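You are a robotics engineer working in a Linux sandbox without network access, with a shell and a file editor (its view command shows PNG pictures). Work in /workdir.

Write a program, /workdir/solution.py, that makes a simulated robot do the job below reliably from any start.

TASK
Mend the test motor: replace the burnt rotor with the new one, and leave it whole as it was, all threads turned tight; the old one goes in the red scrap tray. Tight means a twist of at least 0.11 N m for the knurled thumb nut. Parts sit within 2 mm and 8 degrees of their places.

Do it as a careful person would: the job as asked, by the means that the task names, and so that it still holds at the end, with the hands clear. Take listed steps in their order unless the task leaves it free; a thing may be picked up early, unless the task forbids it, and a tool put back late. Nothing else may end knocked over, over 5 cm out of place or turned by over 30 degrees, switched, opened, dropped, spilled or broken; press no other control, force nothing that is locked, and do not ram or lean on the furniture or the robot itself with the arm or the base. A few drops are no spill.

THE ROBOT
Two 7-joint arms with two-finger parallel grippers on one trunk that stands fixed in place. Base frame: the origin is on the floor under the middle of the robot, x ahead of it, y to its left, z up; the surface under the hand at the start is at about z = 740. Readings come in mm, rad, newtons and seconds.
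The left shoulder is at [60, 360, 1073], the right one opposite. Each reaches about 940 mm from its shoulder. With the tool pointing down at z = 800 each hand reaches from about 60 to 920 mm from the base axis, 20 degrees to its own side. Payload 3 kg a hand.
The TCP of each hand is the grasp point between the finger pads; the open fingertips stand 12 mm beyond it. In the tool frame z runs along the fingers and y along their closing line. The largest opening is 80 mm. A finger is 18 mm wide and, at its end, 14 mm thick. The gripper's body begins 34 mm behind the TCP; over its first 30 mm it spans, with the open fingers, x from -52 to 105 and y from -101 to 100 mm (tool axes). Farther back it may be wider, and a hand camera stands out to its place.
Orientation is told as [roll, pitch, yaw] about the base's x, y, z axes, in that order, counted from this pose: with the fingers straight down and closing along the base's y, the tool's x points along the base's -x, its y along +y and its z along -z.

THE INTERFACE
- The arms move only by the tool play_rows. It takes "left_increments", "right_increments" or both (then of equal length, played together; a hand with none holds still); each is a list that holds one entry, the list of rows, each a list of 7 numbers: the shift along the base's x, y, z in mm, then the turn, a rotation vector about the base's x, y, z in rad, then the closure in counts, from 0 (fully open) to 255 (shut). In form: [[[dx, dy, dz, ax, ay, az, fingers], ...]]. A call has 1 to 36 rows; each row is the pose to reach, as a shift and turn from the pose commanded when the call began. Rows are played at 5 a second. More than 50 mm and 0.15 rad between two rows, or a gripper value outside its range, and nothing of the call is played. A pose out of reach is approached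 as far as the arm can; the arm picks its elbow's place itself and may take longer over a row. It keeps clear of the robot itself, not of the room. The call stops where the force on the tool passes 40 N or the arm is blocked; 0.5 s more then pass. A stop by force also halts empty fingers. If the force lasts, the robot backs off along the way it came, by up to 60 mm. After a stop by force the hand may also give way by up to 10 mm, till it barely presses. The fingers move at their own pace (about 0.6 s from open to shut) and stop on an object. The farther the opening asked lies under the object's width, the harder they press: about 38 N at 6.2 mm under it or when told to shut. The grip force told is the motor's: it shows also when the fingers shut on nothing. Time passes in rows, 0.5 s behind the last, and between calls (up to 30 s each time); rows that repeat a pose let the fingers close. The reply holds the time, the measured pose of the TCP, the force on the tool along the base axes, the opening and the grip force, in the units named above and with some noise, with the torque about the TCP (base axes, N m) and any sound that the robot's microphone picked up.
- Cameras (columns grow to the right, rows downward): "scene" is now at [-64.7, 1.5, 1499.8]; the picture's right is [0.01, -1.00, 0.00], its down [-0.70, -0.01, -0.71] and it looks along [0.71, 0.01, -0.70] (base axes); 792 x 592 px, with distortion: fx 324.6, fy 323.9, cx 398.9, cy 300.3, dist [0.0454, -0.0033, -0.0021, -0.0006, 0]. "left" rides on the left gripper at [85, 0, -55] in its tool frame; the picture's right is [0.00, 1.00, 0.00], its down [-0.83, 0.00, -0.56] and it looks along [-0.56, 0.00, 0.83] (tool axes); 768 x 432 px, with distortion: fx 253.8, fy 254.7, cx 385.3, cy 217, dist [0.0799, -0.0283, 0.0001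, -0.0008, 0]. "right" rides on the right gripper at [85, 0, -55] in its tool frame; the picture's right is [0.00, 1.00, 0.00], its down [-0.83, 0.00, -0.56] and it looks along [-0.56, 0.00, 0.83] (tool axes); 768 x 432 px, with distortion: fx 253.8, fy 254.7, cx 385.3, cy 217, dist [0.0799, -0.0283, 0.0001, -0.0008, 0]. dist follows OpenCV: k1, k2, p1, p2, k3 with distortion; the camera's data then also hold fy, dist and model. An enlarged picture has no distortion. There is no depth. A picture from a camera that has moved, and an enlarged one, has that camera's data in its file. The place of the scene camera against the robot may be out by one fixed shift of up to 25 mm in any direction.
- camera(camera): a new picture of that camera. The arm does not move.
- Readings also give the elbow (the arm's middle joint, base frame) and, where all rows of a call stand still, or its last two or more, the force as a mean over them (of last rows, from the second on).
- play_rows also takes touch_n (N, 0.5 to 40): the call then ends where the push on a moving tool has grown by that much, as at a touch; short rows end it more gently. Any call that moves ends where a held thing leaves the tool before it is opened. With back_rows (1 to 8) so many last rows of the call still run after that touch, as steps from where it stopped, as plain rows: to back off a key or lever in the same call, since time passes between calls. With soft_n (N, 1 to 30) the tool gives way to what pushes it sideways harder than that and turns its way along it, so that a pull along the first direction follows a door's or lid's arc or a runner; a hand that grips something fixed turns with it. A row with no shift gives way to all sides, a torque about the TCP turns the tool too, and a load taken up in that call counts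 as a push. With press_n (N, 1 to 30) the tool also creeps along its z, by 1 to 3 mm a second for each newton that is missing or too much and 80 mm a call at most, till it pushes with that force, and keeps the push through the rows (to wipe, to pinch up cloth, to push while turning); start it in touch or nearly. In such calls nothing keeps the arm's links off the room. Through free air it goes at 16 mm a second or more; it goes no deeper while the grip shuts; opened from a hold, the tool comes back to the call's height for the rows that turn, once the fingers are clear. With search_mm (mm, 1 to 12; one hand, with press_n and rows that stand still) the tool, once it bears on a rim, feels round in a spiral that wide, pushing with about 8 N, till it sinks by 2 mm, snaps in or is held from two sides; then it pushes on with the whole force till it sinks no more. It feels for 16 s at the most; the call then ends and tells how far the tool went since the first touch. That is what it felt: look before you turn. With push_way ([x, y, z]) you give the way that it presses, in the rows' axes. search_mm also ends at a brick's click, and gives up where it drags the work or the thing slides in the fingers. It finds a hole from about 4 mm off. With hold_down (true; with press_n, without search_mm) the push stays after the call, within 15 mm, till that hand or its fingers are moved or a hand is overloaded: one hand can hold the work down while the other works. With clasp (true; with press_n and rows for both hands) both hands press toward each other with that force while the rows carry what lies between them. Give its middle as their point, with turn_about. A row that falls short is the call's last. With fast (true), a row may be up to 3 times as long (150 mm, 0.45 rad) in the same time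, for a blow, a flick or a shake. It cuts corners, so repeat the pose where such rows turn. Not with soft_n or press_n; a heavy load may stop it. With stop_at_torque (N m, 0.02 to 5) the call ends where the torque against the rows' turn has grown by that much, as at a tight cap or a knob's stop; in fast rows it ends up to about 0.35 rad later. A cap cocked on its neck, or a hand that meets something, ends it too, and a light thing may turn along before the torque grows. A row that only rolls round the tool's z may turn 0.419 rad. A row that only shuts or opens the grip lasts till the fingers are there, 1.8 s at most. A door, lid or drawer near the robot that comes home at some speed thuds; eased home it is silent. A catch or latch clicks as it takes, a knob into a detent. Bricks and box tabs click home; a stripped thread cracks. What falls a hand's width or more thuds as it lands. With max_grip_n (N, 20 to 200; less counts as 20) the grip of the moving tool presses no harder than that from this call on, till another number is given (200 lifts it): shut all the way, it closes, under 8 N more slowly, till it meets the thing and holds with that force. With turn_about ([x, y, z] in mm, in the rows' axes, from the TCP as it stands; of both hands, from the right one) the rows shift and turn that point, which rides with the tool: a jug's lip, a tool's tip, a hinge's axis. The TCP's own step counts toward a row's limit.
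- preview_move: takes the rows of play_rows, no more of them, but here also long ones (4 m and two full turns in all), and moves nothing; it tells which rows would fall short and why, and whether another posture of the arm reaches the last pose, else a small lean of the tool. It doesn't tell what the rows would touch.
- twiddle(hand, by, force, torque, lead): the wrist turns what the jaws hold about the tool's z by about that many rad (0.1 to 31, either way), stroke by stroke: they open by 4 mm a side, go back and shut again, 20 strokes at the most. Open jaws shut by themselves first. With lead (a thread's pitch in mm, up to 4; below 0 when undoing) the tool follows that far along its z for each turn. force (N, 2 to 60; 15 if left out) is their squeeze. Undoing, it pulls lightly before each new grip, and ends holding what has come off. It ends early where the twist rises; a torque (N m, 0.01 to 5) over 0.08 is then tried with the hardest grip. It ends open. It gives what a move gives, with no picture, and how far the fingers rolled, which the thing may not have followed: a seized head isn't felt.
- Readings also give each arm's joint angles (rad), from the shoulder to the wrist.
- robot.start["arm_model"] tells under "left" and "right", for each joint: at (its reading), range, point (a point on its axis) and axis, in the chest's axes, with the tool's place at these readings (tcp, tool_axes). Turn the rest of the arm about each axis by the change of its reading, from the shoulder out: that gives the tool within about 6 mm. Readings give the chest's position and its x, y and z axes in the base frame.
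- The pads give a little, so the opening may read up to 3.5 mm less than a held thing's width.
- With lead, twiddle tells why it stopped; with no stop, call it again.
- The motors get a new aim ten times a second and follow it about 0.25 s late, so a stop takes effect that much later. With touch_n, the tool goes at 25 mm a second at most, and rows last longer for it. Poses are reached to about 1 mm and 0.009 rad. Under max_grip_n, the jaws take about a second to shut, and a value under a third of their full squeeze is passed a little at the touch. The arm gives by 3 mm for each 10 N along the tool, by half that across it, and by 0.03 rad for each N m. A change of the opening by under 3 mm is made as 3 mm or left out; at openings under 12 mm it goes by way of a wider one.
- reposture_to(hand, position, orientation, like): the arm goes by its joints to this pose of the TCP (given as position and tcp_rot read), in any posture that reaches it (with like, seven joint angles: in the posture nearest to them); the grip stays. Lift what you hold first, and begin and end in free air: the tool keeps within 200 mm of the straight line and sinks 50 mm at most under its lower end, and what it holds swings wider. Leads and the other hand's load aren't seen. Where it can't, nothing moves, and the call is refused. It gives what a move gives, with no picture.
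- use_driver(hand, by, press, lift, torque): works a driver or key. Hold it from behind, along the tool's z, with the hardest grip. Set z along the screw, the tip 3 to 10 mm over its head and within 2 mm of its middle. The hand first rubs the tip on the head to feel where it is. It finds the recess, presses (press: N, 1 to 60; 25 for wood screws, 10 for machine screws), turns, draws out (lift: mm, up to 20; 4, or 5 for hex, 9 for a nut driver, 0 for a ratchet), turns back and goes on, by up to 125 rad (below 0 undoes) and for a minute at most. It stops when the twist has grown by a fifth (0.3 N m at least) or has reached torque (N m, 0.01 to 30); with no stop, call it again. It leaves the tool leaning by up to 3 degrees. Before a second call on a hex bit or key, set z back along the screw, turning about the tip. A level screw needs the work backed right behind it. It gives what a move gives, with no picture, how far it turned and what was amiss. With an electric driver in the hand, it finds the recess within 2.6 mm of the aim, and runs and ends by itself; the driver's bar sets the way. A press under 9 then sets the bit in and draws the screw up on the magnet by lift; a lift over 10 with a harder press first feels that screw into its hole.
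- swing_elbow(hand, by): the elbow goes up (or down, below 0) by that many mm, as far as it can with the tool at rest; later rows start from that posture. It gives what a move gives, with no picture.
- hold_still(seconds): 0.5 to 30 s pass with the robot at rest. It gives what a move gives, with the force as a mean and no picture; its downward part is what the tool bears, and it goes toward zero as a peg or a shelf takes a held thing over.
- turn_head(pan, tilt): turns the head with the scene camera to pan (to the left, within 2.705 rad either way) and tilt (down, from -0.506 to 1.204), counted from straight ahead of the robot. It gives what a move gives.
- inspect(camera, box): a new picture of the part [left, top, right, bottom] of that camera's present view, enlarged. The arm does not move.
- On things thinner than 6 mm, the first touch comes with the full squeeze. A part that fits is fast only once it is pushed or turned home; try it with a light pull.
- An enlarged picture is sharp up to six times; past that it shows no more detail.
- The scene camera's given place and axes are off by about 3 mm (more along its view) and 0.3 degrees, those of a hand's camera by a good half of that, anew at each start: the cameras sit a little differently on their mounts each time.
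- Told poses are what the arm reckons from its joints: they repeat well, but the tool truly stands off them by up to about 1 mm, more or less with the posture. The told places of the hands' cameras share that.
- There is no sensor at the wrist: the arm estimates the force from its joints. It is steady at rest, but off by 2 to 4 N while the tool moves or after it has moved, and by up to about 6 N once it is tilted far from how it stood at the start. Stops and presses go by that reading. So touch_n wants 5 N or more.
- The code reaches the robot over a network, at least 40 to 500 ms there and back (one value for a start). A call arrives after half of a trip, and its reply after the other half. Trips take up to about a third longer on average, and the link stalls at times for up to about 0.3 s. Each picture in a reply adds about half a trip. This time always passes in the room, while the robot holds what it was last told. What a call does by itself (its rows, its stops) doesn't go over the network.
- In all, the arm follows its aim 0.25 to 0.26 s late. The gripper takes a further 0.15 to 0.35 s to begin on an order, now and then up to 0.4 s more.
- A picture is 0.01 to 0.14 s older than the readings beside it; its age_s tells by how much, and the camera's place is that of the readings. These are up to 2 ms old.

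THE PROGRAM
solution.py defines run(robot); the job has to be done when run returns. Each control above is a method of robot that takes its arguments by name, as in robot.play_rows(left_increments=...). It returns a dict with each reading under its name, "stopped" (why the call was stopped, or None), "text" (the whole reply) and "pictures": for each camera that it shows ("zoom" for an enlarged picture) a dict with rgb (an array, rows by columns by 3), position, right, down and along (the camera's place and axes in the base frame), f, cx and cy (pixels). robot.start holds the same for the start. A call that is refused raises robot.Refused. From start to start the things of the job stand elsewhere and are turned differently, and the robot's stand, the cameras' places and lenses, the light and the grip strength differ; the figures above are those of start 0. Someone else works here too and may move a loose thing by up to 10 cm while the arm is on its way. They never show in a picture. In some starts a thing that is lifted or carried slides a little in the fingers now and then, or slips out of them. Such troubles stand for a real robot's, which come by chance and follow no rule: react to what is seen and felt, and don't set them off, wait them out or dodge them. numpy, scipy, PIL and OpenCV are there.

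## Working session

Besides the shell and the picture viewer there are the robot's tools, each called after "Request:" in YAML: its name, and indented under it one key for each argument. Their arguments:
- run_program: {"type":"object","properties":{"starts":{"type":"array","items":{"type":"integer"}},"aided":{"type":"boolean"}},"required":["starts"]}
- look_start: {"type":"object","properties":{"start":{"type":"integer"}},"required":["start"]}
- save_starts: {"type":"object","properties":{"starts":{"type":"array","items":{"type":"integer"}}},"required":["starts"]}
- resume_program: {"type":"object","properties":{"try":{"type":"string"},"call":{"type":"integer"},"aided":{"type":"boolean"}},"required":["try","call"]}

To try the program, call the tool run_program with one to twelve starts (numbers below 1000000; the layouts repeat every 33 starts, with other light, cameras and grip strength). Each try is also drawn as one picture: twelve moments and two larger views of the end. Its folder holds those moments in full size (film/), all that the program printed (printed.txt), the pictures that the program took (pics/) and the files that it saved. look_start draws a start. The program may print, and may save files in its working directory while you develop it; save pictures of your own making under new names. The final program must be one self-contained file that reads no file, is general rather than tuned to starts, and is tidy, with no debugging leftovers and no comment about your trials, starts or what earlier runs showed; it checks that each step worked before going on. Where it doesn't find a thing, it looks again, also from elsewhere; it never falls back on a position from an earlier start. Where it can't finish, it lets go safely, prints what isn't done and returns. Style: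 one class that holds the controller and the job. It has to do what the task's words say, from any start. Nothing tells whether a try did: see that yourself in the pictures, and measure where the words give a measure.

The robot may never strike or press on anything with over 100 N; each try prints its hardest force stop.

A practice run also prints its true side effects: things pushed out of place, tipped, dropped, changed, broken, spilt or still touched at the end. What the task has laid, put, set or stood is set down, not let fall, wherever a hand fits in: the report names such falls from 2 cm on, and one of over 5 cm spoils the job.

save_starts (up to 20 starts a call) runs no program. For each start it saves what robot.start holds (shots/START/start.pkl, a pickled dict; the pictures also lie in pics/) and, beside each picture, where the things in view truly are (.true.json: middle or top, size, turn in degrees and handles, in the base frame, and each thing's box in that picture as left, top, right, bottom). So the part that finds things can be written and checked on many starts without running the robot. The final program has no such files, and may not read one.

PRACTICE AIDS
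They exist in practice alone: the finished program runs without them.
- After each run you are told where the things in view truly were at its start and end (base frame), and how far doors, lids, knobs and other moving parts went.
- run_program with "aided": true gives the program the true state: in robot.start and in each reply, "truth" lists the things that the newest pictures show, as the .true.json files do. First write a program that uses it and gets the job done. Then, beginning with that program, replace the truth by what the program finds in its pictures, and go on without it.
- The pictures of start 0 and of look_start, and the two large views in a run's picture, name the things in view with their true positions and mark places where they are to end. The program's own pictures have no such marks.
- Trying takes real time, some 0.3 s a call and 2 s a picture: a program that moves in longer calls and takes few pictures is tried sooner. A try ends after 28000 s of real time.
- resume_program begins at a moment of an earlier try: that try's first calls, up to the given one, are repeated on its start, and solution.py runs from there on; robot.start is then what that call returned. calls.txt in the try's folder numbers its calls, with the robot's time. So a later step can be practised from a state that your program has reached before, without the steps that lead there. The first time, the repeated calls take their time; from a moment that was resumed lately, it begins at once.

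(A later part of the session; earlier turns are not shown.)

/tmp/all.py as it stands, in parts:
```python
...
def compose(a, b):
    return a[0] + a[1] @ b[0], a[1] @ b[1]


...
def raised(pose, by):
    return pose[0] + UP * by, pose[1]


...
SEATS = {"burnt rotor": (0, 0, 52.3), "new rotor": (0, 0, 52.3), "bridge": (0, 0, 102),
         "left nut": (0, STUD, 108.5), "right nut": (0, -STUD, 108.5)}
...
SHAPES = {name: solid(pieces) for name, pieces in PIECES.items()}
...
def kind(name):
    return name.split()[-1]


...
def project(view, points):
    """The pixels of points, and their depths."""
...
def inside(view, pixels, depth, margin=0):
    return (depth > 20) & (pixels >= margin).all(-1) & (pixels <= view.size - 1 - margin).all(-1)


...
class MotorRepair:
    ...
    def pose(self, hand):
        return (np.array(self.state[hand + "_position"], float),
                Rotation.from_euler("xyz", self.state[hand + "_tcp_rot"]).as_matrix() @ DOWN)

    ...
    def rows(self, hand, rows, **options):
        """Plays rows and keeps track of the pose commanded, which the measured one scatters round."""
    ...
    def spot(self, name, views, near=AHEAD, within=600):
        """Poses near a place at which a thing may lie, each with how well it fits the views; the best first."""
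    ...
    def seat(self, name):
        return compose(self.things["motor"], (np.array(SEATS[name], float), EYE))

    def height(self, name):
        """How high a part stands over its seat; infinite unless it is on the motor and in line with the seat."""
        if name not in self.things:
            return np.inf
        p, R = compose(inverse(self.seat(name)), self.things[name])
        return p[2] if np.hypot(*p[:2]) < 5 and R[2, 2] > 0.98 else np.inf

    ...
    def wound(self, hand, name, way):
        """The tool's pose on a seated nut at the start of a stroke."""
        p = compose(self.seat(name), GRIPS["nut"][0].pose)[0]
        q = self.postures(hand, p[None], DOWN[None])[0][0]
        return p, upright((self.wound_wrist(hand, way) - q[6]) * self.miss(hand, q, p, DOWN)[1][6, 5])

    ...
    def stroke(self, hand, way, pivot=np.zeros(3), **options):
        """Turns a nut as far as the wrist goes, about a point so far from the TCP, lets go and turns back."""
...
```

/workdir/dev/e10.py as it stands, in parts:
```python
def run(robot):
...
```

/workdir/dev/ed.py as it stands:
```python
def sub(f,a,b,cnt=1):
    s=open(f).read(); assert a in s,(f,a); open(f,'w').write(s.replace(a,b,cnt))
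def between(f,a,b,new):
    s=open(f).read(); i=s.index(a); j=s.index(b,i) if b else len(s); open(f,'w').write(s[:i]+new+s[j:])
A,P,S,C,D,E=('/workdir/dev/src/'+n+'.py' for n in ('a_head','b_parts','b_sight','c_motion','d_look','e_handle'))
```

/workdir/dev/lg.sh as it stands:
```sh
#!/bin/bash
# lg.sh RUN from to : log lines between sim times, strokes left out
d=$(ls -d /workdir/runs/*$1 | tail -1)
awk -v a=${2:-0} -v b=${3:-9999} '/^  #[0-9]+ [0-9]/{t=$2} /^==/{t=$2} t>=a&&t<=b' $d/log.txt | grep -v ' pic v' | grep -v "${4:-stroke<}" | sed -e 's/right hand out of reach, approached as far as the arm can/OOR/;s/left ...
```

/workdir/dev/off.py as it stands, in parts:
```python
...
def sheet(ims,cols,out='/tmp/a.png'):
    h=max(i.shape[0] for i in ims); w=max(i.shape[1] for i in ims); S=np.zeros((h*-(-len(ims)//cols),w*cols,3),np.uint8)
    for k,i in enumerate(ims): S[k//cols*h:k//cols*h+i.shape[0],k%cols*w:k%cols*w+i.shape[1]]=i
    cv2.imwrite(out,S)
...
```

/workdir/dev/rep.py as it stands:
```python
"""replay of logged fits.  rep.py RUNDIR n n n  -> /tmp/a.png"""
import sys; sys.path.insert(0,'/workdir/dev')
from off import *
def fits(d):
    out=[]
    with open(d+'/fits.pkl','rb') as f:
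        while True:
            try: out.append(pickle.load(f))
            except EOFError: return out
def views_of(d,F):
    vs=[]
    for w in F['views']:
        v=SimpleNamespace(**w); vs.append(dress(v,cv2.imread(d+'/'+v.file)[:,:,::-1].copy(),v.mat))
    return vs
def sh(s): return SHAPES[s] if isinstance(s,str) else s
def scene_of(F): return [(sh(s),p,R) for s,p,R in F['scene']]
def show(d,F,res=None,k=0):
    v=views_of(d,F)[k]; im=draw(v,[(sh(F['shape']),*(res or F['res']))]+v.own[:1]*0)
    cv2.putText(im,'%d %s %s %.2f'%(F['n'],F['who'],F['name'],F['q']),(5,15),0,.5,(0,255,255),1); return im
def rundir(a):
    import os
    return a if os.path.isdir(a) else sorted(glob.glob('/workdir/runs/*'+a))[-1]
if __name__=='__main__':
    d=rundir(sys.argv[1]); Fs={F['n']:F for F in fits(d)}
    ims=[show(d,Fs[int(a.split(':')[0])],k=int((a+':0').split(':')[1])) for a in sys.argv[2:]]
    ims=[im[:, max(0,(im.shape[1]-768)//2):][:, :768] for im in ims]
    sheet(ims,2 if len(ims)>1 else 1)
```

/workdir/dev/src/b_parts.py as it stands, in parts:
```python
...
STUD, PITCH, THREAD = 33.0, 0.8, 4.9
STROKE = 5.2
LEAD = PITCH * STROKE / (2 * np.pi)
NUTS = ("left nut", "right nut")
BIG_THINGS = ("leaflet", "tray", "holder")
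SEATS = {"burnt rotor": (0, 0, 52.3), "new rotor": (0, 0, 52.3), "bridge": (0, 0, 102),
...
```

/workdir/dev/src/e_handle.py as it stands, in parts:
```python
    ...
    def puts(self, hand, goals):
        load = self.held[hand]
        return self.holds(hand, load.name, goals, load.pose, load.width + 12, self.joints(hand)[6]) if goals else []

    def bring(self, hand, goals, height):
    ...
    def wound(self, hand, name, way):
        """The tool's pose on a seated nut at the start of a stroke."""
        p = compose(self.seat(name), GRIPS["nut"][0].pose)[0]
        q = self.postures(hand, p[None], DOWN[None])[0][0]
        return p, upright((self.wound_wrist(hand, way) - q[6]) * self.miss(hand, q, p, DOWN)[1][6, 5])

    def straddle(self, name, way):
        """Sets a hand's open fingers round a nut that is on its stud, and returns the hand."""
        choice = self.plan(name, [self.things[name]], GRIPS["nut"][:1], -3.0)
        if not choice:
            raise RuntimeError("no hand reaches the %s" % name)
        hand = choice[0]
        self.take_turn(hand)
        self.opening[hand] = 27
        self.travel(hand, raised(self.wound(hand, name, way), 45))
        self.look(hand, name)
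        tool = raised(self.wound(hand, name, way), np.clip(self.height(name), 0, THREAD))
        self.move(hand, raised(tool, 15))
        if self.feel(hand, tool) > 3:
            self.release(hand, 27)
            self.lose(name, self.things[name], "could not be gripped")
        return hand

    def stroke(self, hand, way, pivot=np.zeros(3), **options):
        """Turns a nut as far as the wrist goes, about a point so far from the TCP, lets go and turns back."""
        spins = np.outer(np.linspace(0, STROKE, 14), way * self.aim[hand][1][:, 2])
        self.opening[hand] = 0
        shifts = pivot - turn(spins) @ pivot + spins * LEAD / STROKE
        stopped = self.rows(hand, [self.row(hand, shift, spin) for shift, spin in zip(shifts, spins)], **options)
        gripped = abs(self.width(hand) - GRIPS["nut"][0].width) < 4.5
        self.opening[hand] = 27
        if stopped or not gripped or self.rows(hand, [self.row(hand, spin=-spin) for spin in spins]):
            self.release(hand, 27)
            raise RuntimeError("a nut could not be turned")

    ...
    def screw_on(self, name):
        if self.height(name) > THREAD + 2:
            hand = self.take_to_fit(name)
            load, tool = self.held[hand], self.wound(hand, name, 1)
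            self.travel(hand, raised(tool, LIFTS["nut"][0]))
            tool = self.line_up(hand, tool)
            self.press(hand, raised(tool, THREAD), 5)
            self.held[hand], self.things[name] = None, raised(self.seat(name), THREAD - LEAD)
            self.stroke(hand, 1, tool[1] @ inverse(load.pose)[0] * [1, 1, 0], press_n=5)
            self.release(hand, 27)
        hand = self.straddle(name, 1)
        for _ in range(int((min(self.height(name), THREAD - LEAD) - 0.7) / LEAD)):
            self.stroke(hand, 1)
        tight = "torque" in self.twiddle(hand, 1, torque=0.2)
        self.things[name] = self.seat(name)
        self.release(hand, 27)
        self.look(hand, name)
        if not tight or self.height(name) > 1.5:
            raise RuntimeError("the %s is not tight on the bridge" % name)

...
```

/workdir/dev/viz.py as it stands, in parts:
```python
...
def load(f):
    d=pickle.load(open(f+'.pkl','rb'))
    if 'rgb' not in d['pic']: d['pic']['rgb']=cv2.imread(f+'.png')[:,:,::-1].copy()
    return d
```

```bash
cd /workdir/dev; python - <<'E'
from ed import *
sub(P,'STROKE = 5.2\n','STROKE = 5.2\n# The height of the TCP over a tight nut\'s middle at which turning fingers pass over the bearing and the shaft.\nTURNING = 12.0\n')
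sub(E,'''        """The tool's pose on a seated nut at the start of a stroke."""
        p = compose(self.seat(name), GRIPS["nut"][0].pose)[0]''','''        """The tool's pose at the start of a stroke."""
        p = raised(self.seat(name), TURNING)[0]''')
sub(E,'''        tool = raised(self.wound(hand, name, way), np.clip(self.height(name), 0, THREAD))
''','''        tool = raised(self.wound(hand, name, way), max(way * LEAD, 0))
''')
sub(E,'''        stopped = self.rows(hand, [self.row(hand, shift, spin) for shift, spin in zip(shifts, spins)], **options)
''','''        stopped = self.rows(hand, [self.row(hand, *row) for row in zip(shifts, spins)], **options)
''')
sub(E,'''        if stopped or not gripped or self.rows(hand, [self.row(hand, spin=-spin) for spin in spins]):''',
'''        back = [self.row(hand, *row) for row in zip(shifts[::-1] - shifts[-1], -spins)]
        if stopped or not gripped or self.rows(hand, back):''')
sub(E,'''            load, tool = self.held[hand], self.wound(hand, name, 1)
''','''            load = self.held[hand]
            tool = raised(self.wound(hand, name, 1), load.pose[0][2] - TURNING)
''')
E
W=200 ./lg.sh 016_start2 200 330 | cut -c1-200 | grep -v "fit.* spot" | head -90
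```

```text
 #71 201.2 pick<pick r 1 [720.0,-20.0,871.2] [-0.002,0.0,1.573] F [-0.5,1.1,0.9] w 35.9 0.0 0.007 -1.093 
 #72 203.1 feel<pick r 6 [720.0,-20.5,840.7] [-0.002,0.0,1.573] F [-1.2,-0.4,0.3] w 35.9 0.1 0.009 -1.093 
 #73 204.4 jaws<shut r 1 [719.9,-20.4,840.8] [-0.002,0.0,1.573] F [-1.3,-0.5,0.3] w 23.8 40.9 0.009 -1.091 
 #74 206.1 pick<pick r 5 [719.4,-20.0,886.0] [-0.002,0.0,1.573] F [-0.7,1.9,0.3] w 23.8 41.4 0.014 -1.089 
 #75 210.8 travel<bring r 17 [749.8,-299.6,801.6] [0.005,0.002,1.564] F [-2.1,-0.3,1.4] w 0.0 31.4 -0.061 -1.513 ['stopped in row 17 (right hand): the held thing left the tool; the commanded pose is n
!! TROUBLE the bridge has slipped from the fingers
 #76 212.2 jaws<tidy_up r 1 [749.8,-299.7,801.6] [0.005,0.002,1.564] F [-2.0,-0.4,1.3] w 30.0 0.1 -0.061 -1.513 
 #77 214.5 travel<lookout r 7 [713.3,-236.4,940.4] [0.002,0.347,2.096] F [-0.5,0.7,2.8] w 30.0 0.0 -0.154 -1.593 
 #79 217.2 travel<lookout r 7 [749.6,-130.5,939.7] [0.002,0.703,1.573] F [0.0,0.5,4.6] w 30.0 0.1 -0.26 -1.051 
 #81 223.6 travel<lookout r 9 [748.3,-301.5,872.2] [-0.001,-0.003,1.049] F [0.0,1.8,1.5] w 30.0 0.1 -0.134 -1.03 
== 223.6 clear_away bridge cpu 19
== 223.6 scrap burnt rotor cpu 19
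 pick right burnt rotor cost 0.0 [ 2. 0. 44.] [-0.71 0. -0.71]
 #83 231.1 travel<pick r 10 [719.7,-57.7,871.5] [-0.004,-0.787,1.565] F [-0.8,2.6,-0.8] w 26.0 0.0 0.476 -1.869 
 fit86 see_motor motor q 0.54 at [719.4 -20. 739.9] z [ 0. -0. 1.] moved [-0.1 -0.1 -0.1] [ 0. 0. -0.] ERR [-0.6 0. -0.1] tilt 0
 fit87 look burnt rotor q 0.80 at [719.5 -19.9 792.2] z [ 0. -0. 1.] moved [0.1 0. 0. ] [0. 0. 0.] ERR [-0.5 0.1 0.3] tilt 0
 #85 232.4 pick<pick r 1 [719.9,-43.4,857.6] [0.002,-0.789,1.565] F [-3.3,2.5,1.3] w 26.0 0.2 0.476 -1.862 
 #86 234.5 feel<pick r 7 [719.2,-21.4,835.5] [0.003,-0.787,1.565] F [-2.2,2.0,-0.5] w 26.0 0.1 0.476 -1.854 
 #87 235.8 jaws<shut r 1 [719.3,-21.3,836.0] [0.002,-0.78,1.566] F [-3.0,2.8,-0.1] w 12.9 40.5 0.471 -1.847 
 #88 238.9 pick<pick r 12 [719.5,-22.2,950.6] [0.0,-0.779,1.568] F [-3.8,2.1,-2.3] w 12.9 40.8 0.482 -1.71 
 #89 240.2 travel<bring r swing_elbow [719.5,-21.5,951.2] [0.0,-0.779,1.568] F [-4.7,2.5,-2.2] w 12.9 40.9 0.237 -1.796 ['OOR: row 1']
 #90 245.2 travel<bring r 21 [693.6,188.9,880.7] [-0.351,0.236,-2.902] F [-2.8,0.9,0.1] w 12.9 40.9 0.225 -2.84 
 #91 246.2 travel<bring r 1 [693.6,188.7,857.3] [-0.351,0.234,-2.902] F [-1.6,1.4,0.7] w 12.9 41.0 0.229 -2.845 
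 fit88 scrap tray q 0.80 at [718.7 204.7 739.9] z [-0. 0. 1.] moved [-1.8 -0.4 -0.1] [-0. -0. -0.] ERR [-1.3 -0.3 -0.1] tilt 0
 #93 247.8 travel<bring r 2 [691.2,188.0,818.2] [-0.351,0.236,-2.902] F [-0.2,0.8,0.2] w 12.9 40.9 0.234 -2.854 
 fit89 see_load burnt rotor q 0.65 at [723.9 207.5 796.3] z [-0.76 -0.44 0.48] moved [0.5 0. 1.1] [ 0. -0. 0.] ERR [ 0.3 -0.2 0.2] tilt 61
 #95 249.2 set_down<scrap r 2 [691.1,188.9,798.0] [-0.351,0.234,-2.902] F [-2.2,1.4,0.3] w 12.9 40.3 0.236 -2.857 
 #96 250.9 feel<set_down r 5 [691.2,189.2,786.1] [-0.352,0.239,-2.901] F [-3.3,0.6,0.9] w 12.9 41.1 0.237 -2.862 
 #97 252.2 jaws<release r 1 [691.3,188.5,785.3] [-0.353,0.239,-2.91] F [-3.7,0.7,-0.1] w 26.0 0.1 0.236 -2.854 
 #98 253.7 release<set_down r 4 [684.1,168.9,830.5] [-0.354,0.239,-2.91] F [-1.5,3.2,0.2] w 26.0 0.2 0.229 -2.88 
 fit90 look burnt rotor q 0.06 at [722.9 204.9 756.9] z [-0.89 -0.45 -0. ] moved [-1.1 -2.7 -0.1] [-0. -0. -0.06] ERR [ 8.4 -16.8 -1.1] tilt 90
!! TROUBLE the burnt rotor is not where it was
 #100 255.7 travel<lookout r 4 [660.1,171.1,940.0] [0.0,0.349,-2.618] F [-2.3,2.8,-0.1] w 26.0 0.0 0.059 -2.822 
 #102 260.3 travel<lookout r 18 [723.5,134.8,940.1] [0.005,-0.351,1.571] F [-2.0,1.3,-0.1] w 26.0 0.0 -0.059 -1.143 
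 #104 266.2 travel<take_turn r 16 [600.2,-439.5,1080.0] [0.002,0.0,0.0] F [-0.2,2.4,1.3] w 26.0 0.0 -0.63 -0.141 
 #105 268.7 travel<lookout l 9 [715.1,221.9,856.8] [-0.003,0.002,-0.524] F [0.3,1.7,0.6] w 50.0 0.0 0.04 -0.298 
== 268.7 scrap burnt rotor cpu 26
== 268.7 install new rotor cpu 26
 pick right new rotor cost 3.1 [0. 0. 0.] [-0.97 0.1 0.23]
 #107 276.2 travel<take_turn l 9 [599.9,439.8,1079.7] [0.004,-0.002,0.002] F [0.5,0.0,0.7] w 50.0 0.1 -0.133 -0.141 
 #108 277.2 travel<pick r swing_elbow [600.4,-439.8,1080.3] [0.0,0.002,0.002] F [-0.2,1.8,0.4] w 26.0 0.1 -0.628 -0.143 ['OOR: row 1']
 #109 280.1 travel<pick r 11 [767.1,-136.7,809.3] [0.155,0.211,-0.158] F [-2.3,2.0,1.5] w 46.9 0.1 -0.309 0.195 
 fit128 look new rotor q 0.64 at [ 759.2 -125.5 755.8] z [-0.97 -0.21 -0.11] moved [ 0.8 0.8 -0.2] [ 0.01 -0.01 0.01] ERR [1.3 0.2 0.1] tilt 95
 #111 281.3 pick<pick r 1 [764.0,-131.8,790.8] [0.164,0.203,-0.15] F [-2.1,3.6,2.3] w 46.9 0.0 -0.297 0.18 
 #112 283.4 feel<pick r 7 [759.7,-126.2,760.7] [0.162,0.203,-0.15] F [-2.0,1.6,1.8] w 46.9 0.1 -0.281 0.18 
 #113 285.2 jaws<shut r 1 [759.8,-126.3,760.8] [0.162,0.201,-0.15] F [-2.3,1.9,1.6] w 27.7 40.9 -0.281 0.18 
 #114 286.7 pick<pick r 4 [759.3,-126.0,790.5] [0.162,0.203,-0.15] F [-0.8,2.0,-0.7] w 27.7 40.9 -0.319 0.175 
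 #115 290.3 travel<bring r 14 [661.0,-389.7,789.4] [0.002,0.25,0.52] F [-1.7,1.1,-0.5] w 27.7 40.7 -0.44 -0.667 
 fit129 see_load new rotor q 0.63 at [ 658.9 -390.9 782.5] z [-0.87 -0.5 -0.05] moved [-1.1 -0.5 -1.1] [ 0.02 -0.04 0. ] ERR [ 1.6 1. -0.8] tilt 91
 #117 291.7 set_down<take r 2 [661.7,-389.4,772.4] [0.003,0.293,0.529] F [-1.3,1.0,1.9] w 27.7 40.5 -0.433 -0.656 
 #118 293.4 feel<set_down r 5 [661.3,-389.4,759.7] [0.003,0.293,0.529] F [-0.7,0.4,2.3] w 27.7 41.1 -0.445 -0.672 
 #119 294.7 jaws<release r 1 [661.3,-389.4,759.8] [0.003,0.293,0.529] F [-0.8,0.6,3.4] w 39.7 0.1 -0.445 -0.672 
 #120 296.1 release<set_down r 4 [674.5,-381.7,807.5] [0.003,0.293,0.529] F [-0.6,-0.7,-0.8] w 39.7 0.0 -0.464 -0.649 
 fit130 look new rotor q 0.62 at [ 658.1 -390.8 754.2] z [-0.86 -0.5 -0.01] moved [-1.9 -0.8 0. ] [ 0.01 -0.01 0. ] ERR [-0.2 0.2 0.1] tilt 90
 pick right new rotor cost 0.0 [ 2. 0. 44.] [-0.71 0. -0.71]
 #122 297.7 travel<pick r swing_elbow [674.7,-382.6,807.6] [0.002,0.293,0.529] F [-0.1,0.4,1.1] w 39.7 0.1 -0.368 -0.597 ['OOR: row 1']
 #123 302.6 travel<pick r 21 [617.1,-414.8,795.5] [0.387,0.234,-1.557] F [-1.5,2.1,0.9] w 25.8 0.1 -0.159 0.204 
 #124 305.2 travel<pick r 10 [588.8,-430.9,790.9] [-0.007,0.803,-2.624] F [-0.4,0.5,0.3] w 25.8 0.1 -0.087 0.501 
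 fit131 look new rotor q 0.59 at [ 658. -391.2 754.1] z [-0.86 -0.5 -0.02] moved [-0. -0.5 -0. ] [ 0. -0.01 -0. ] ERR [-0.2 -0.3 -0. ] tilt 90
 #126 306.5 pick<pick r 1 [601.4,-424.1,777.0] [-0.005,0.803,-2.62] F [-2.9,2.0,1.6] w 25.8 0.0 -0.08 0.489 
 #127 308.6 feel<pick r 7 [619.7,-413.7,756.2] [-0.005,0.803,-2.62] F [-2.8,1.1,0.3] w 25.8 0.1 -0.07 0.475 
 #128 309.9 jaws<shut r 1 [619.8,-413.6,756.2] [0.0,0.808,-2.616] F [-1.9,1.4,0.1] w 13.1 41.1 -0.07 0.466 
 #129 311.4 pick<pick r 4 [619.8,-413.3,785.6] [0.0,0.808,-2.616] F [-0.7,2.0,-1.4] w 0.0 31.5 -0.065 0.522 ['stopped in row 4 (right hand): the held thing left the tool; the commanded pose is now the
!! TROUBLE the new rotor has slipped from the fingers
 #130 312.7 jaws<tidy_up r 1 [619.8,-413.2,785.6] [0.0,0.808,-2.616] F [-0.8,2.0,-1.4] w 30.0 0.1 -0.065 0.522 
 #131 317.6 travel<lookout r 21 [712.4,-426.4,926.5] [0.004,0.292,-0.702] F [-3.7,1.4,0.2] w 30.0 0.0 -0.264 0.4 
 #132 318.7 travel<lookout r 2 [721.0,-428.1,939.9] [0.0,0.353,-0.522] F [-0.9,2.2,2.8] w 30.0 0.0 -0.234 0.265 
 #134 324.1 travel<lookout r 21 [520.8,-473.4,940.1] [0.059,0.66,-2.504] F [-2.1,2.3,2.9] w 30.0 0.0 -0.377 1.068 
 #135 324.9 travel<lookout r 1 [512.6,-475.1,940.2] [0.005,0.695,-2.616] F [-2.6,0.8,1.1] w 30.0 0.1 -0.384 1.073 
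 #137 328.0 travel<lookout r swing_elbow [512.7,-475.2,940.2] [0.005,0.695,-2.614] F [-2.7,0.8,1.1] w 30.0 0.1 -0.384 1.073 ['OOR: row 1']
```

```bash
cd /workdir/dev; W=200 ./lg.sh 016_start4 370 410 | grep -v "fit.* spot" | head -24; echo; W=200 ./lg.sh 016_start2 528 560 | grep -v "fit.* spot" | head -20; echo; grep "set_down<\|fit.*look .* nut" ../runs/016_start4/log.txt | head -12 | cut -c1-180
```

```text
 #146 371.7 press<install r 10 [718.6,-18.7,843.1] [-0.007,0.01,1.608] F [1.8,-1.3,7.0] w 23.7 48.1 -0.3 -1.26 
 #147 373.9 jaws<release r 1 [718.5,-18.6,843.1] [-0.005,0.012,1.606] F [0.7,0.0,-1.5] w 35.7 0.1 -0.3 -1.257 
 #148 375.6 release<install r 4 [717.4,-18.2,887.1] [-0.004,0.003,1.606] F [0.6,1.8,-1.4] w 35.7 0.1 -0.302 -1.251 
 fit83 see_motor motor q 0.61 at [718.4 -19.3 740.1] z [ 0. -0. 1.] moved [0.8 0.1 0.1] [ 0. 0. -0.] ERR [-1.6 0.7 0.1] tilt 0
 fit84 look bridge q 0.87 at [719.4 -19.1 841.7] z [-0. -0. 1.] moved [ 1. 0.2 -0.4] [ 0. -0. -0.03] ERR [-0.6 -0.1 0.2] tilt 0
== 375.6 screw_on left nut cpu 17
 pick right left nut cost 0.0 [0. 0. 8.5] [ 0. 0. -1.]
 #150 381.7 travel<pick r 19 [810.3,-149.1,806.8] [-0.004,0.007,-2.613] F [-1.3,0.7,0.8] w 29.8 0.2 0.019 -3.393 
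 fit85 look left nut q 0.01 at [ 810. -149.9 747.3] z [-0. 0. 1.] moved [-0.4 -0.4 0. ] [-0. -0. -0.] ERR [ 0. 60.1 1.3] tilt 0
!! TROUBLE the left nut is not where it was
 #152 384.9 travel<lookout r 7 [737.7,-149.0,939.1] [0.002,0.346,-3.14] F [-1.1,-0.1,-1.7] w 29.8 0.0 -0.159 -2.751 
 #154 388.9 travel<lookout r 12 [725.8,-3.8,939.6] [0.002,0.7,2.087] F [-0.7,0.9,-1.2] w 29.8 0.1 -0.581 -1.368 
 #156 395.0 travel<lookout r swing_elbow [725.8,-3.5,939.6] [0.002,0.7,2.092] F [-0.5,1.8,-1.6] w 29.8 0.1 -0.48 -1.333 ['OOR: row 1']
 #157 397.3 travel<lookout r 7 [836.9,-147.8,846.6] [0.006,0.346,2.623] F [-0.7,0.7,-1.2] w 29.8 0.1 -0.162 -2.162 
== 397.3 screw_on left nut cpu 26
 pick right left nut cost 1.0 [3.21 0. 5.33] [-0.64 0. -0.77]
 #159 409.6 travel<pick r 3 [842.8,-158.7,800.5] [-0.001,0.496,2.798] F [-0.6,1.0,-1.7] w 29.8 0.1 -0.232 -2.215 
 fit127 look left nut q 0.56 at [ 867.7 -167.2 748.5] z [ 0.18 -0.06 0.98] moved [ 0.3 -0.1 0.2] [-0. -0. 0.01] ERR [-2.3 0.8 2.5] tilt 0

 #218 528.9 twiddle<screw_on r twiddle [720.0,13.1,857.4] [0.001,-0.002,-2.708] F [0.2,-0.1,2.2] w 27.9 0.0 0.368 -2.902 ['fingers rolled: 0.192','strokes: 2','stopped: the twist at the wrist rose to 
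 #219 529.8 jaws<release r 1 [720.0,13.0,857.4] [0.001,-0.002,-2.708] F [0.1,-0.1,2.2] w 27.9 0.1 0.368 -2.902 
 #220 531.2 release<screw_on r 4 [719.8,12.9,906.6] [0.0,-0.002,-2.708] F [-1.5,1.9,1.9] w 27.9 0.1 0.387 -2.909 
 fit194 see_motor motor q 0.68 at [719.5 -20.5 739.7] z [0. 0. 1.] moved [-0.1 -0.3 -0.3] [-0. 0. 0.] ERR [-0.5 -0.5 -0.3] tilt 0
 fit195 look left nut q 0.70 at [719.7 12.6 848.4] z [0. 0. 1.] moved [0.1 0.1 0.2] [-0. 0. -0.] ERR [-0.3 -0.4 0.4] tilt 0
== 531.2 screw_on right nut cpu 36
 pick right right nut cost 0.0 [0. 0. 8.5] [ 0. 0. -1.]
 #222 533.1 travel<pick r swing_elbow [719.8,13.3,906.8] [0.0,-0.002,-2.708] F [-1.4,2.2,2.2] w 27.9 0.1 0.162 -2.997 ['OOR: row 1']
 #223 535.6 travel<pick r 9 [660.7,-150.3,806.1] [0.0,0.0,-2.621] F [-0.2,1.2,3.5] w 31.0 0.1 0.147 -3.229 
 fit196 look right nut q 0.00 at [ 659.9 -149.9 747.5] z [-0. -0. 1.] moved [-0.4 0.2 0. ] [ 0. -0. 0.] ERR [-29.1 54.1 0.5] tilt 0
!! TROUBLE the right nut is not where it was
 #225 537.5 travel<lookout r 4 [660.6,-150.8,940.3] [0.0,0.002,-2.621] F [-1.2,-1.0,-0.1] w 31.0 0.0 0.173 -3.269 
 #227 542.3 travel<lookout r 19 [660.4,-149.3,940.4] [-0.003,0.002,1.042] F [0.0,1.7,2.7] w 31.0 0.1 -0.209 -0.77 
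 #229 551.0 travel<lookout r 20 [745.2,-302.9,846.8] [-0.005,0.7,-1.051] F [-2.9,2.4,0.8] w 31.0 0.1 -0.29 0.703 
== 551.0 screw_on right nut cpu 45
 pick right right nut cost 0.0 [0. 0. 8.5] [ 0. 0. -1.]

  fit52 look left nut q 0.78 at [719.5  12.1 848.3] z [-0.  0.  1.] moved [-0.2  0.2  0. ] [-0.  0.  0.] ERR [-0.5 -0.9  0.3] tilt 0
  #35 107.9 set_down<put_aside r 2 [809.5, -151.0, 766.9] [0.0, 0.021, -2.616] F [-1.0, 1.9, 0.1] w 17.0 47.6 q2 0.195 q6 -3.314 
  fit54 look left nut q 0.48 at [ 810.4 -149.4  747.3] z [0.01 0.   1.  ] moved [0.4 0.6 0.8] [-0.    0.01  0.03] ERR [-0.6  0.6  1.3] tilt 0
  fit56 look right nut q 0.82 at [719.2 -54.1 848.3] z [-0.  0.  1.] moved [0.1 0.2 0.1] [-0. -0.  0.] ERR [-0.8 -1.1  0.3] tilt 0
  #64 205.3 set_down<put_aside r 2 [810.2, -209.9, 766.1] [0.004, 0.0, -2.878] F [-0.4, 1.6, 0.3] w 16.8 48.0 q2 0.145 q6 -3.136 
  fit58 look right nut q 0.45 at [ 809.7 -209.5  747.4] z [0. 0. 1.] moved [-0.3  0.5  0.8] [-0.    0.   -0.06] ERR [-0.3  0.5  1.4] tilt 0
  #77 229.7 set_down<put_aside r 2 [809.8, -300.4, 782.0] [0.0, 0.0, 1.569] F [-0.7, 0.1, 0.0] w 23.7 48.4 q2 -0.147 q6 -1.566 
  #93 257.9 set_down<scrap r 2 [690.8, 189.2, 798.9] [-0.347, 0.234, -2.896] F [-1.0, 0.3, 0.6] w 13.0 48.4 q2 0.272 q6 -2.836 
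  #106 280.6 set_down<take r 2 [658.6, -329.8, 772.3] [0.137, -0.169, -2.643] F [-0.7, 0.4, -1.6] w 27.8 48.1 q2 0.028 q6 -3.3 
  fit85 look left nut q 0.01 at [ 810.  -149.9  747.3] z [-0.  0.  1.] moved [-0.4 -0.4  0. ] [-0. -0. -0.] ERR [ 0.  60.1  1.3] tilt 0
  fit127 look left nut q 0.56 at [ 867.7 -167.2  748.5] z [ 0.18 -0.06  0.98] moved [ 0.3 -0.1  0.2] [-0.   -0.    0.01] ERR [-2.3  0.8  2.5] tilt 0
  #168 429.4 set_down<take r 2 [810.3, -153.9, 769.8] [0.0, 0.559, -1.573] F [0.5, 2.1, 2.9] w 16.5 47.9 q2 -0.218 q6 1.243 
```

```bash
cd /workdir/dev; python rep.py 016_start4 54 58 127 52; grep "fit.* spot left nut" ../runs/016_start4/log.txt | head -42 | cut -c1-170 | awk '$6>0.3'
```

```text
  fit86 spot left nut q 0.50 at [ 868.7 -168.5  748.8] z [ 0.41  0.9  -0.13] moved [ 1.8 -0.5 -0.2] [-0.02  0.01 -0.01] ERR [-1.3 -0.5  2.8] tilt 0
  fit87 spot left nut q 0.46 at [ 868.2 -169.8  748.8] z [0.42 0.91 0.  ] moved [-0.5 -1.3 -0. ] [ 0. -0. -0.] ERR [-1.8 -1.8  2.8] tilt 0
  fit88 spot left nut q 0.46 at [ 869.8 -167.   747.9] z [-0.53 -0.84 -0.05] moved [ 1.8 -0.8  0.5] [ 0.   -0.01  0.04] ERR [-0.2  1.   1.9] tilt 0
  fit89 spot left nut q 0.45 at [ 869.6 -166.2  748.8] z [-0.54 -0.84  0.  ] moved [-0.2  0.8 -0. ] [-0.  0. -0.] ERR [-0.4  1.8  2.8] tilt 0
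  fit90 spot left nut q 0.51 at [ 867.7 -169.1  747.9] z [ 0.7   0.71 -0.02] moved [ 0.1 -1.5  0.3] [ 0.01 -0.01 -0.01] ERR [-2.3 -1.1  1.9] tilt 0
  fit91 spot left nut q 0.43 at [ 867.4 -169.   748.8] z [0.71 0.71 0.  ] moved [-0.3  0.2 -0. ] [ 0.   -0.   -0.01] ERR [-2.6 -1.   2.8] tilt 0
  fit92 spot left nut q 0.60 at [ 869.9 -168.3  747.1] z [-0.58  0.35 -0.74] moved [ 0.8 -0.6  0.6] [-0.01 -0.04 -0.02] ERR [-0.1 -0.3  1.1] tilt 0
  fit93 spot left nut q 0.76 at [ 869.7 -168.4  746.6] z [ 0. -0. -1.] moved [-0.2 -0.1  0. ] [-0.   -0.   -0.01] ERR [-0.3 -0.4  0.6] tilt 0
  fit94 spot left nut q 0.70 at [ 869.6 -168.2  748. ] z [-0.42  0.43 -0.8 ] moved [ 0.7 -0.6  1.2] [-0.02 -0.02  0.  ] ERR [-0.4 -0.2  2. ] tilt 0
  fit95 spot left nut q 0.70 at [ 869.8 -168.4  746.6] z [ 0. -0. -1.] moved [ 0.2 -0.2  0. ] [-0.   -0.   -0.01] ERR [-0.2 -0.4  0.6] tilt 0
  fit96 spot left nut q 0.48 at [ 869.4 -166.7  748.7] z [-0.41 -0.9   0.12] moved [ 2.5  1.4 -0.3] [-0.01  0.   -0.01] ERR [-0.6  1.3  2.7] tilt 0
  fit97 spot left nut q 0.47 at [ 869.4 -166.6  748.8] z [-0.41 -0.91  0.  ] moved [ 0.1  0.  -0. ] [-0.    0.    0.01] ERR [-0.6  1.4  2.8] tilt 0
  fit98 spot left nut q 0.45 at [ 868.1 -169.6  747.7] z [0.55 0.83 0.05] moved [ 0.1 -3.4  0.3] [ 0.   -0.01  0.02] ERR [-1.9 -1.6  1.7] tilt 0
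  fit99 spot left nut q 0.41 at [ 867.8 -169.3  748.8] z [0.56 0.83 0.  ] moved [-0.3  0.2 -0. ] [ 0.   -0.   -0.01] ERR [-2.2 -1.3  2.8] tilt 0
  fit100 spot left nut q 0.44 at [ 869.8 -167.1  748.4] z [-0.69 -0.72  0.02] moved [2.2 0.5 0.7] [ 0.01 -0.    0.01] ERR [-0.2  0.9  2.4] tilt 0
  fit101 spot left nut q 0.46 at [ 870.  -166.4  748.8] z [-0.71 -0.71  0.  ] moved [ 0.2  0.7 -0. ] [-0.    0.   -0.02] ERR [-0.   1.6  2.8] tilt 0
  fit102 spot left nut q 0.63 at [ 868.2 -167.3  747.1] z [ 0.61 -0.35  0.71] moved [-0.9  0.5  0.5] [ 0.   -0.01 -0.01] ERR [-1.8  0.7  1.1] tilt 0
  fit103 spot left nut q 0.73 at [ 868.8 -167.7  746.5] z [-0. -0.  1.] moved [ 0.6 -0.4 -0. ] [ 0. -0. -0.] ERR [-1.2  0.3  0.5] tilt 0
  fit104 spot left nut q 0.68 at [ 868.4 -167.1  746.3] z [ 0.43 -0.45  0.78] moved [-0.5  0.6 -0.6] [ 0.01  0.   -0.  ] ERR [-1.6  0.9  0.3] tilt 0
  fit105 spot left nut q 0.79 at [ 868.8 -167.7  746.5] z [-0. -0.  1.] moved [ 0.3 -0.6 -0. ] [ 0. -0.  0.] ERR [-1.2  0.3  0.5] tilt 0
  fit109 spot left nut q 0.31 at [ 869.1 -166.3  750.3] z [-0.59 -0.74 -0.31] moved [ 0.7 -0.3  2.2] [ 0.2  -0.15  0.05] ERR [-0.9  1.7  4.3] tilt 0
  fit113 spot left nut q 0.59 at [ 868.2 -167.2  751.2] z [-0.11  0.08 -0.99] moved [ 0.3 -0.   3.4] [ 0.01 -0.07 -0.05] ERR [-1.8  0.8  5.2] tilt 0
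  fit114 spot left nut q 0.38 at [ 868.3 -167.3  746.5] z [-0.  0. -1.] moved [ 0.  -0.1 -0. ] [0.   0.   0.01] ERR [-1.7  0.7  0.5] tilt 0
  fit115 spot left nut q 0.62 at [ 868.2 -167.   751.4] z [-0.13  0.11 -0.98] moved [0.4 0.1 4.1] [-0.1  -0.19 -0.06] ERR [-1.8  1.   5.4] tilt 0
  fit116 spot left nut q 0.44 at [ 868.3 -167.2  746.5] z [-0.  0. -1.] moved [ 0.1 -0.2 -0. ] [0.01 0.   0.05] ERR [-1.7  0.8  0.5] tilt 0
  fit117 spot left nut q 0.31 at [ 867.9 -167.8  749.7] z [0.47 0.79 0.39] moved [ 0.2 -2.   1.8] [ 0.29 -0.18 -0.02] ERR [-2.1  0.2  3.7] tilt 0
  fit123 spot left nut q 0.65 at [ 867.4 -167.1  748.3] z [ 0.18 -0.07  0.98] moved [-0.5  0.1  0.6] [-0.01 -0.   -0.05] ERR [-2.6  0.9  2.3] tilt 0
  fit124 spot left nut q 0.52 at [ 868.4 -167.3  746.7] z [ 0. -0.  1.] moved [ 1.  -0.3  0.1] [0.   0.   0.02] ERR [-1.6  0.7  0.7] tilt 0
  fit125 spot left nut q 0.62 at [ 867.6 -166.7  748.5] z [ 0.15 -0.12  0.98] moved [-0.1  0.4  1.3] [-0.09 -0.17 -0.05] ERR [-2.4  1.3  2.5] tilt 0
  fit126 spot left nut q 0.55 at [ 868.4 -167.3  746.7] z [-0.  0.  1.] moved [ 0.8 -0.7  0.2] [-0.   -0.   -0.02] ERR [-1.6  0.7  0.7] tilt 0
```

View /tmp/a.png

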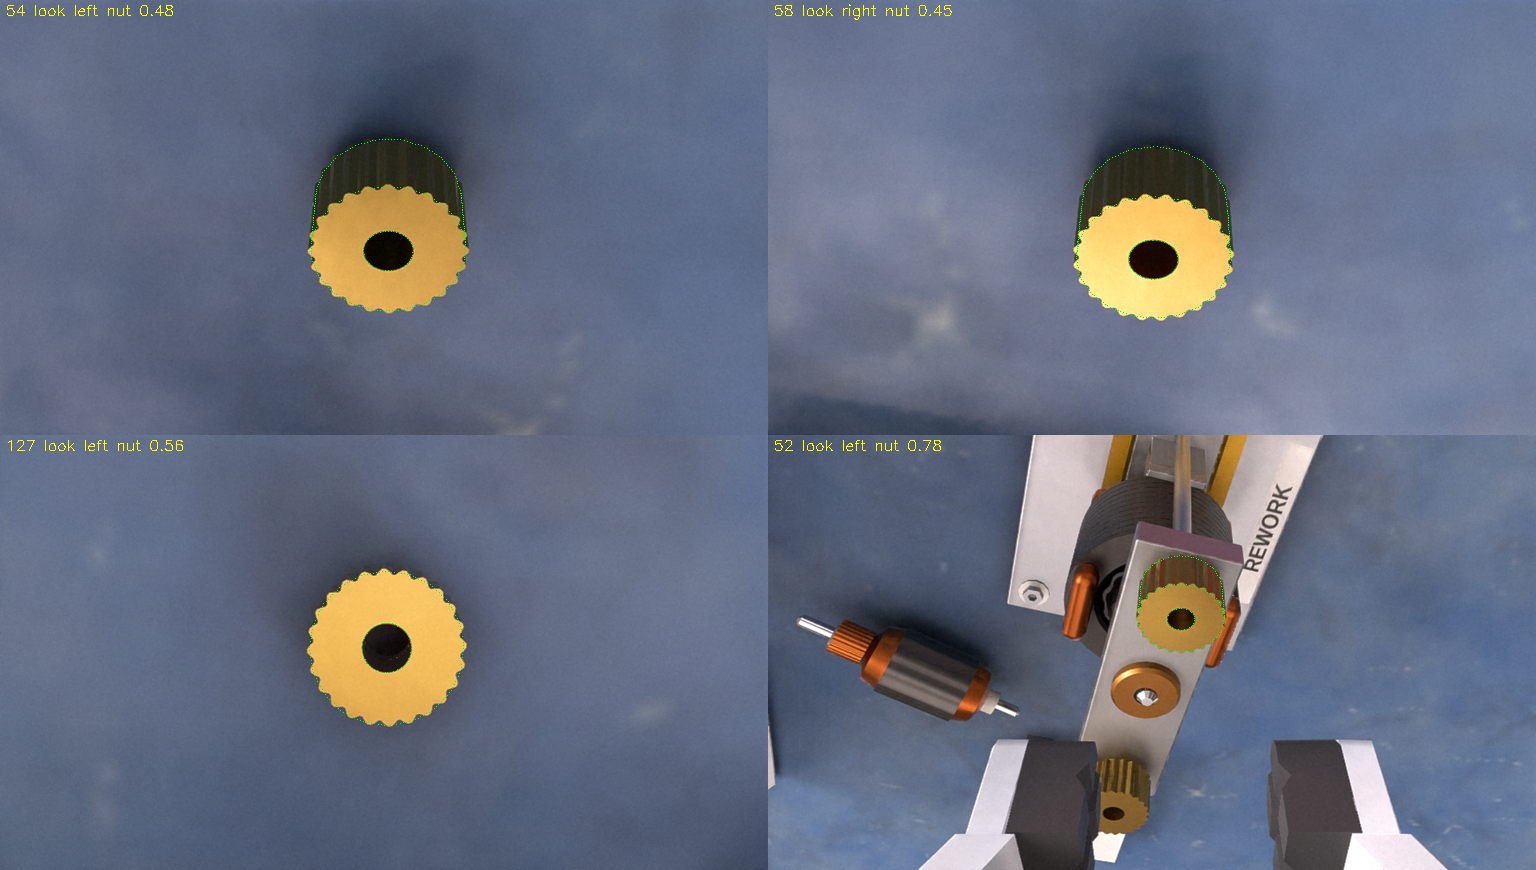

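```bash
cd /workdir/dev; cat off.py; cat > sp.py <<'E'
"""offline test of spot on logged searches. sp.py kind run..."""
import sys,time; sys.path.insert(0,'/workdir/dev')
from rep import *
TC={'rotor':6.1,'bridge':-14.5,'nut':0}
def groups(d):
    G={}
    for F in fits(d):
        if F['who']=='spot' and F['name'] in SEATS: G.setdefault((F['name'],tuple(v['file'] for v in F['views'])),[]).append(F)
    return G
def robot_for(F):
    m=MotorRepair.__new__(MotorRepair); m.things={n:(p,R) for n,p,R in F['scene'] if isinstance(n,str)}; return m
if __name__=='__main__':
  for r in sys.argv[2:]:
    d=rundir(r); seen=0
    for (name,files),Fs in groups(d).items():
        F=max(Fs,key=lambda F:F['q'])
        if sys.argv[1] not in name or not F['truth']: continue
        seen+=1
        if seen>14: break
        m=robot_for(F); vs=views_of(d,F); t=time.time(); T=F['truth']
        close=vs[0].focal[0]>400
        res=m.spot(name,vs,*((F['res'][0],SHAPES[name].radius+20) if close else ()))
        print(r[4:],F['n'],name,[f[1:4] for f in files],'C' if close else ' ','T',T['centre'],T.get('tilt'),'|',' '.join('%.2f:%.0f/%.0f'%(q,np.linalg.norm(p+R[:,2]*TC[kind(name)]-T['centre']),np.degrees(np.arccos(R[2,2].clip(-1,1)))) for (p,R),q in res[:6]),'%.1fs'%(time.time()-t),flush=True)
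E
export OMP_NUM_THREADS=1; python sp.py nut 015_start0 015_start1 015_start2 015_start10 016_start2 016_start4 2>&1 | cut -c1-200
```

```text
"""offline helpers"""
import sys,glob,numpy as np,cv2,pickle,time
sys.path.insert(0,'/workdir/dev'); import viz
src=''.join(open(f).read() for f in sorted(glob.glob('/workdir/dev/src/*.py')))
open('/tmp/all.py','w').write(src); exec(compile(src,'/tmp/all.py','exec'))
np.set_printoptions(precision=2,suppress=True,linewidth=200)
STARTS=[0,2,5,9,10,13,14,20,21,25,29,31]
def dress(v,rgb,mat=None):
    v.raw=rgb; v.rgb=cv2.GaussianBlur(rgb.astype(np.float32),(0,0),0.8); v.mat=mat_tones(v) if mat is None else mat; v.shares=colour_shares(v.rgb,v.mat); return v
def draw(view,scene,up=1,col=(0,255,0),im=None):
    if im is None: im=cv2.resize(view.raw[:,:,::-1],None,fx=up,fy=up,interpolation=cv2.INTER_CUBIC)
    for sh,p,R in scene:
        if sh.radius>1000: continue
        P,_=outline(view,sh,p,R,np.linalg.norm(p-view.place)/view.focal[0]*3/up)
        px,d=project(view,P); ok=(d>5)&(px>0).all(1)&(px<view.size).all(1); P,px,d=P[ok],px[ok],d[ok]
        if not len(P): continue
        dd,_,_=cast(view.place,(P-view.place)/d[:,None],scene)
        for u,v in ((px[dd>d-.3]+.5)*up-.5).round().astype(int):
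            if v<im.shape[0] and u<im.shape[1]: im[v,u]=col
    return im
def sheet(ims,cols,out='/tmp/a.png'):
    h=max(i.shape[0] for i in ims); w=max(i.shape[1] for i in ims); S=np.zeros((h*-(-len(ims)//cols),w*cols,3),np.uint8)
    for k,i in enumerate(ims): S[k//cols*h:k//cols*h+i.shape[0],k%cols*w:k%cols*w+i.shape[1]]=i
    cv2.imwrite(out,S)
def pose_of(last,h): return np.array(last[h+'_position']),Rotation.from_euler('xyz',last[h+'_tcp_rot']).as_matrix()@DOWN
start2 214 right nut ['046', '047']   T [703.0, -230.0, 746.0] 0 | 0.74:1/0 0.68:1/180 0.58:3/90 0.57:3/90 0.52:3/90 0.52:3/90 3.9s
start2 228 right nut ['048', '046', '047'] C T [703.0, -230.0, 746.0] 0 | 0.57:1/0 0.56:1/0 0.55:1/0 0.52:6/165 0.51:6/166 0.47:6/167 4.0s
start4 105 left nut ['031', '032']   T [870.0, -168.0, 746.0] 0 | 0.79:1/0 0.76:1/180 0.73:1/0 0.70:1/180 0.47:3/90 0.46:3/90 4.0s
start4 123 left nut ['033', '031', '032'] C T [870.0, -168.0, 746.0] 0 | 0.60:4/11 0.57:4/11 0.57:6/170 0.54:6/172 0.26:4/90 0.26:5/108 4.3s
start4 145 left nut ['042', '043']   T [838.0, 20.0, 750.0] 103 | 0.39:5/130 0.36:2/90 0.36:1/90 0.35:4/75 0.34:2/90 0.28:3/106 5.8s
start4 170 left nut ['044', '042', '043'] C T [838.0, 20.0, 750.0] 103 | 0.31:2/90 0.31:2/90 0.30:2/90 0.30:2/90 0.29:2/90 0.27:2/90 3.5s
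start4 190 left nut ['042', '043', '045']   T [838.0, 20.0, 750.0] 103 | 0.38:3/90 0.38:4/132 0.34:3/90 0.31:2/90 0.31:1/90 0.30:3/93 7.1s
start4 201 left nut ['046', '043', '045'] C T [838.0, 20.0, 750.0] 103 | 0.31:158/0 0.30:158/0 0.17:156/65 0.16:156/91 0.15:160/7 0.14:154/90 5.5s
start4 236 left nut ['043', '045', '047']   T [838.0, 20.0, 750.0] 103 | 0.32:2/90 0.30:2/90 0.30:2/95 0.29:1/85 0.25:2/90 0.23:145/77 6.3s
start4 257 left nut ['048', '045', '047'] C T [838.0, 20.0, 750.0] 103 | 0.21:140/111 0.15:148/109 0.14:142/90 0.10:147/90 0.10:146/90 0.06:147/75 4.4s
start4 271 left nut ['045', '047', '049']   T [838.0, 20.0, 750.0] 103 | 0.43:3/90 0.43:6/58 0.40:6/90 0.40:4/90 0.33:9/123 0.33:6/90 6.3s
start4 286 left nut ['050', '047', '049'] C T [838.0, 20.0, 750.0] 103 | 0.37:1/90 0.36:1/90 0.35:2/90 0.35:4/95 0.34:2/90 0.34:3/180 2.8s
start4 317 left nut ['047', '049', '051']   T [838.0, 20.0, 750.0] 103 | 0.41:131/90 0.35:124/90 0.32:132/90 0.31:148/147 0.31:124/90 0.24:131/0 6.8s
start4 342 left nut ['052', '049', '051'] C T [838.0, 20.0, 750.0] 103 | 0.26:132/0 0.23:132/0 0.20:146/114 0.20:145/75 0.17:136/90 0.16:132/90 5.2s
start4 350 left nut ['049', '051', '053']   T [838.0, 20.0, 750.0] 103 | 0.43:1/90 0.40:132/90 0.37:132/90 0.35:1/90 0.32:122/0 0.31:119/180 6.3s
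start4 374 left nut ['054', '051', '053'] C T [838.0, 20.0, 750.0] 103 | 0.49:142/23 0.47:144/156 0.44:149/64 0.31:138/102 0.25:138/80 0.25:138/25 4.8s
```

```bash
cd /workdir/dev; cat > t9.py <<'E'
from rep import *
ims=[]
for r in ('015_start2','015_start1','016_start4','016_start6','016_start3'):
    d=rundir(r); done=set()
    for F in fits(d):
        T=F['truth']
        if 'nut' in F['name'] and T and T.get('tilt',0)>20:
            for v in views_of(d,F):
                px,dp=project(v,np.array(T['centre'],float)); h=v.focal[0]*20/dp
                if v.file in done or not inside(v,px,dp,5) or h<18: continue
                done.add(v.file); M=np.array([[h/80,0,px[0]-h],[0,h/80,px[1]-h]])
                a=cv2.warpAffine(v.raw[:,:,::-1],M,(160,160),flags=cv2.INTER_LINEAR|cv2.WARP_INVERSE_MAP)
                b=cv2.warpAffine((v.shares[...,[MAT,DARK,BRASS]]*255).astype(np.uint8),M,(160,160),flags=cv2.INTER_LINEAR|cv2.WARP_INVERSE_MAP)
                cv2.putText(a,'%s %s %d'%(r[2:3]+r[-1],v.file[1:4],T['tilt']),(2,12),0,.4,(0,255,255),1); ims.append(np.hstack([a,b]))
print(len(ims)); sheet(ims[:24],4)
E
python t9.py
```

```text
33
```

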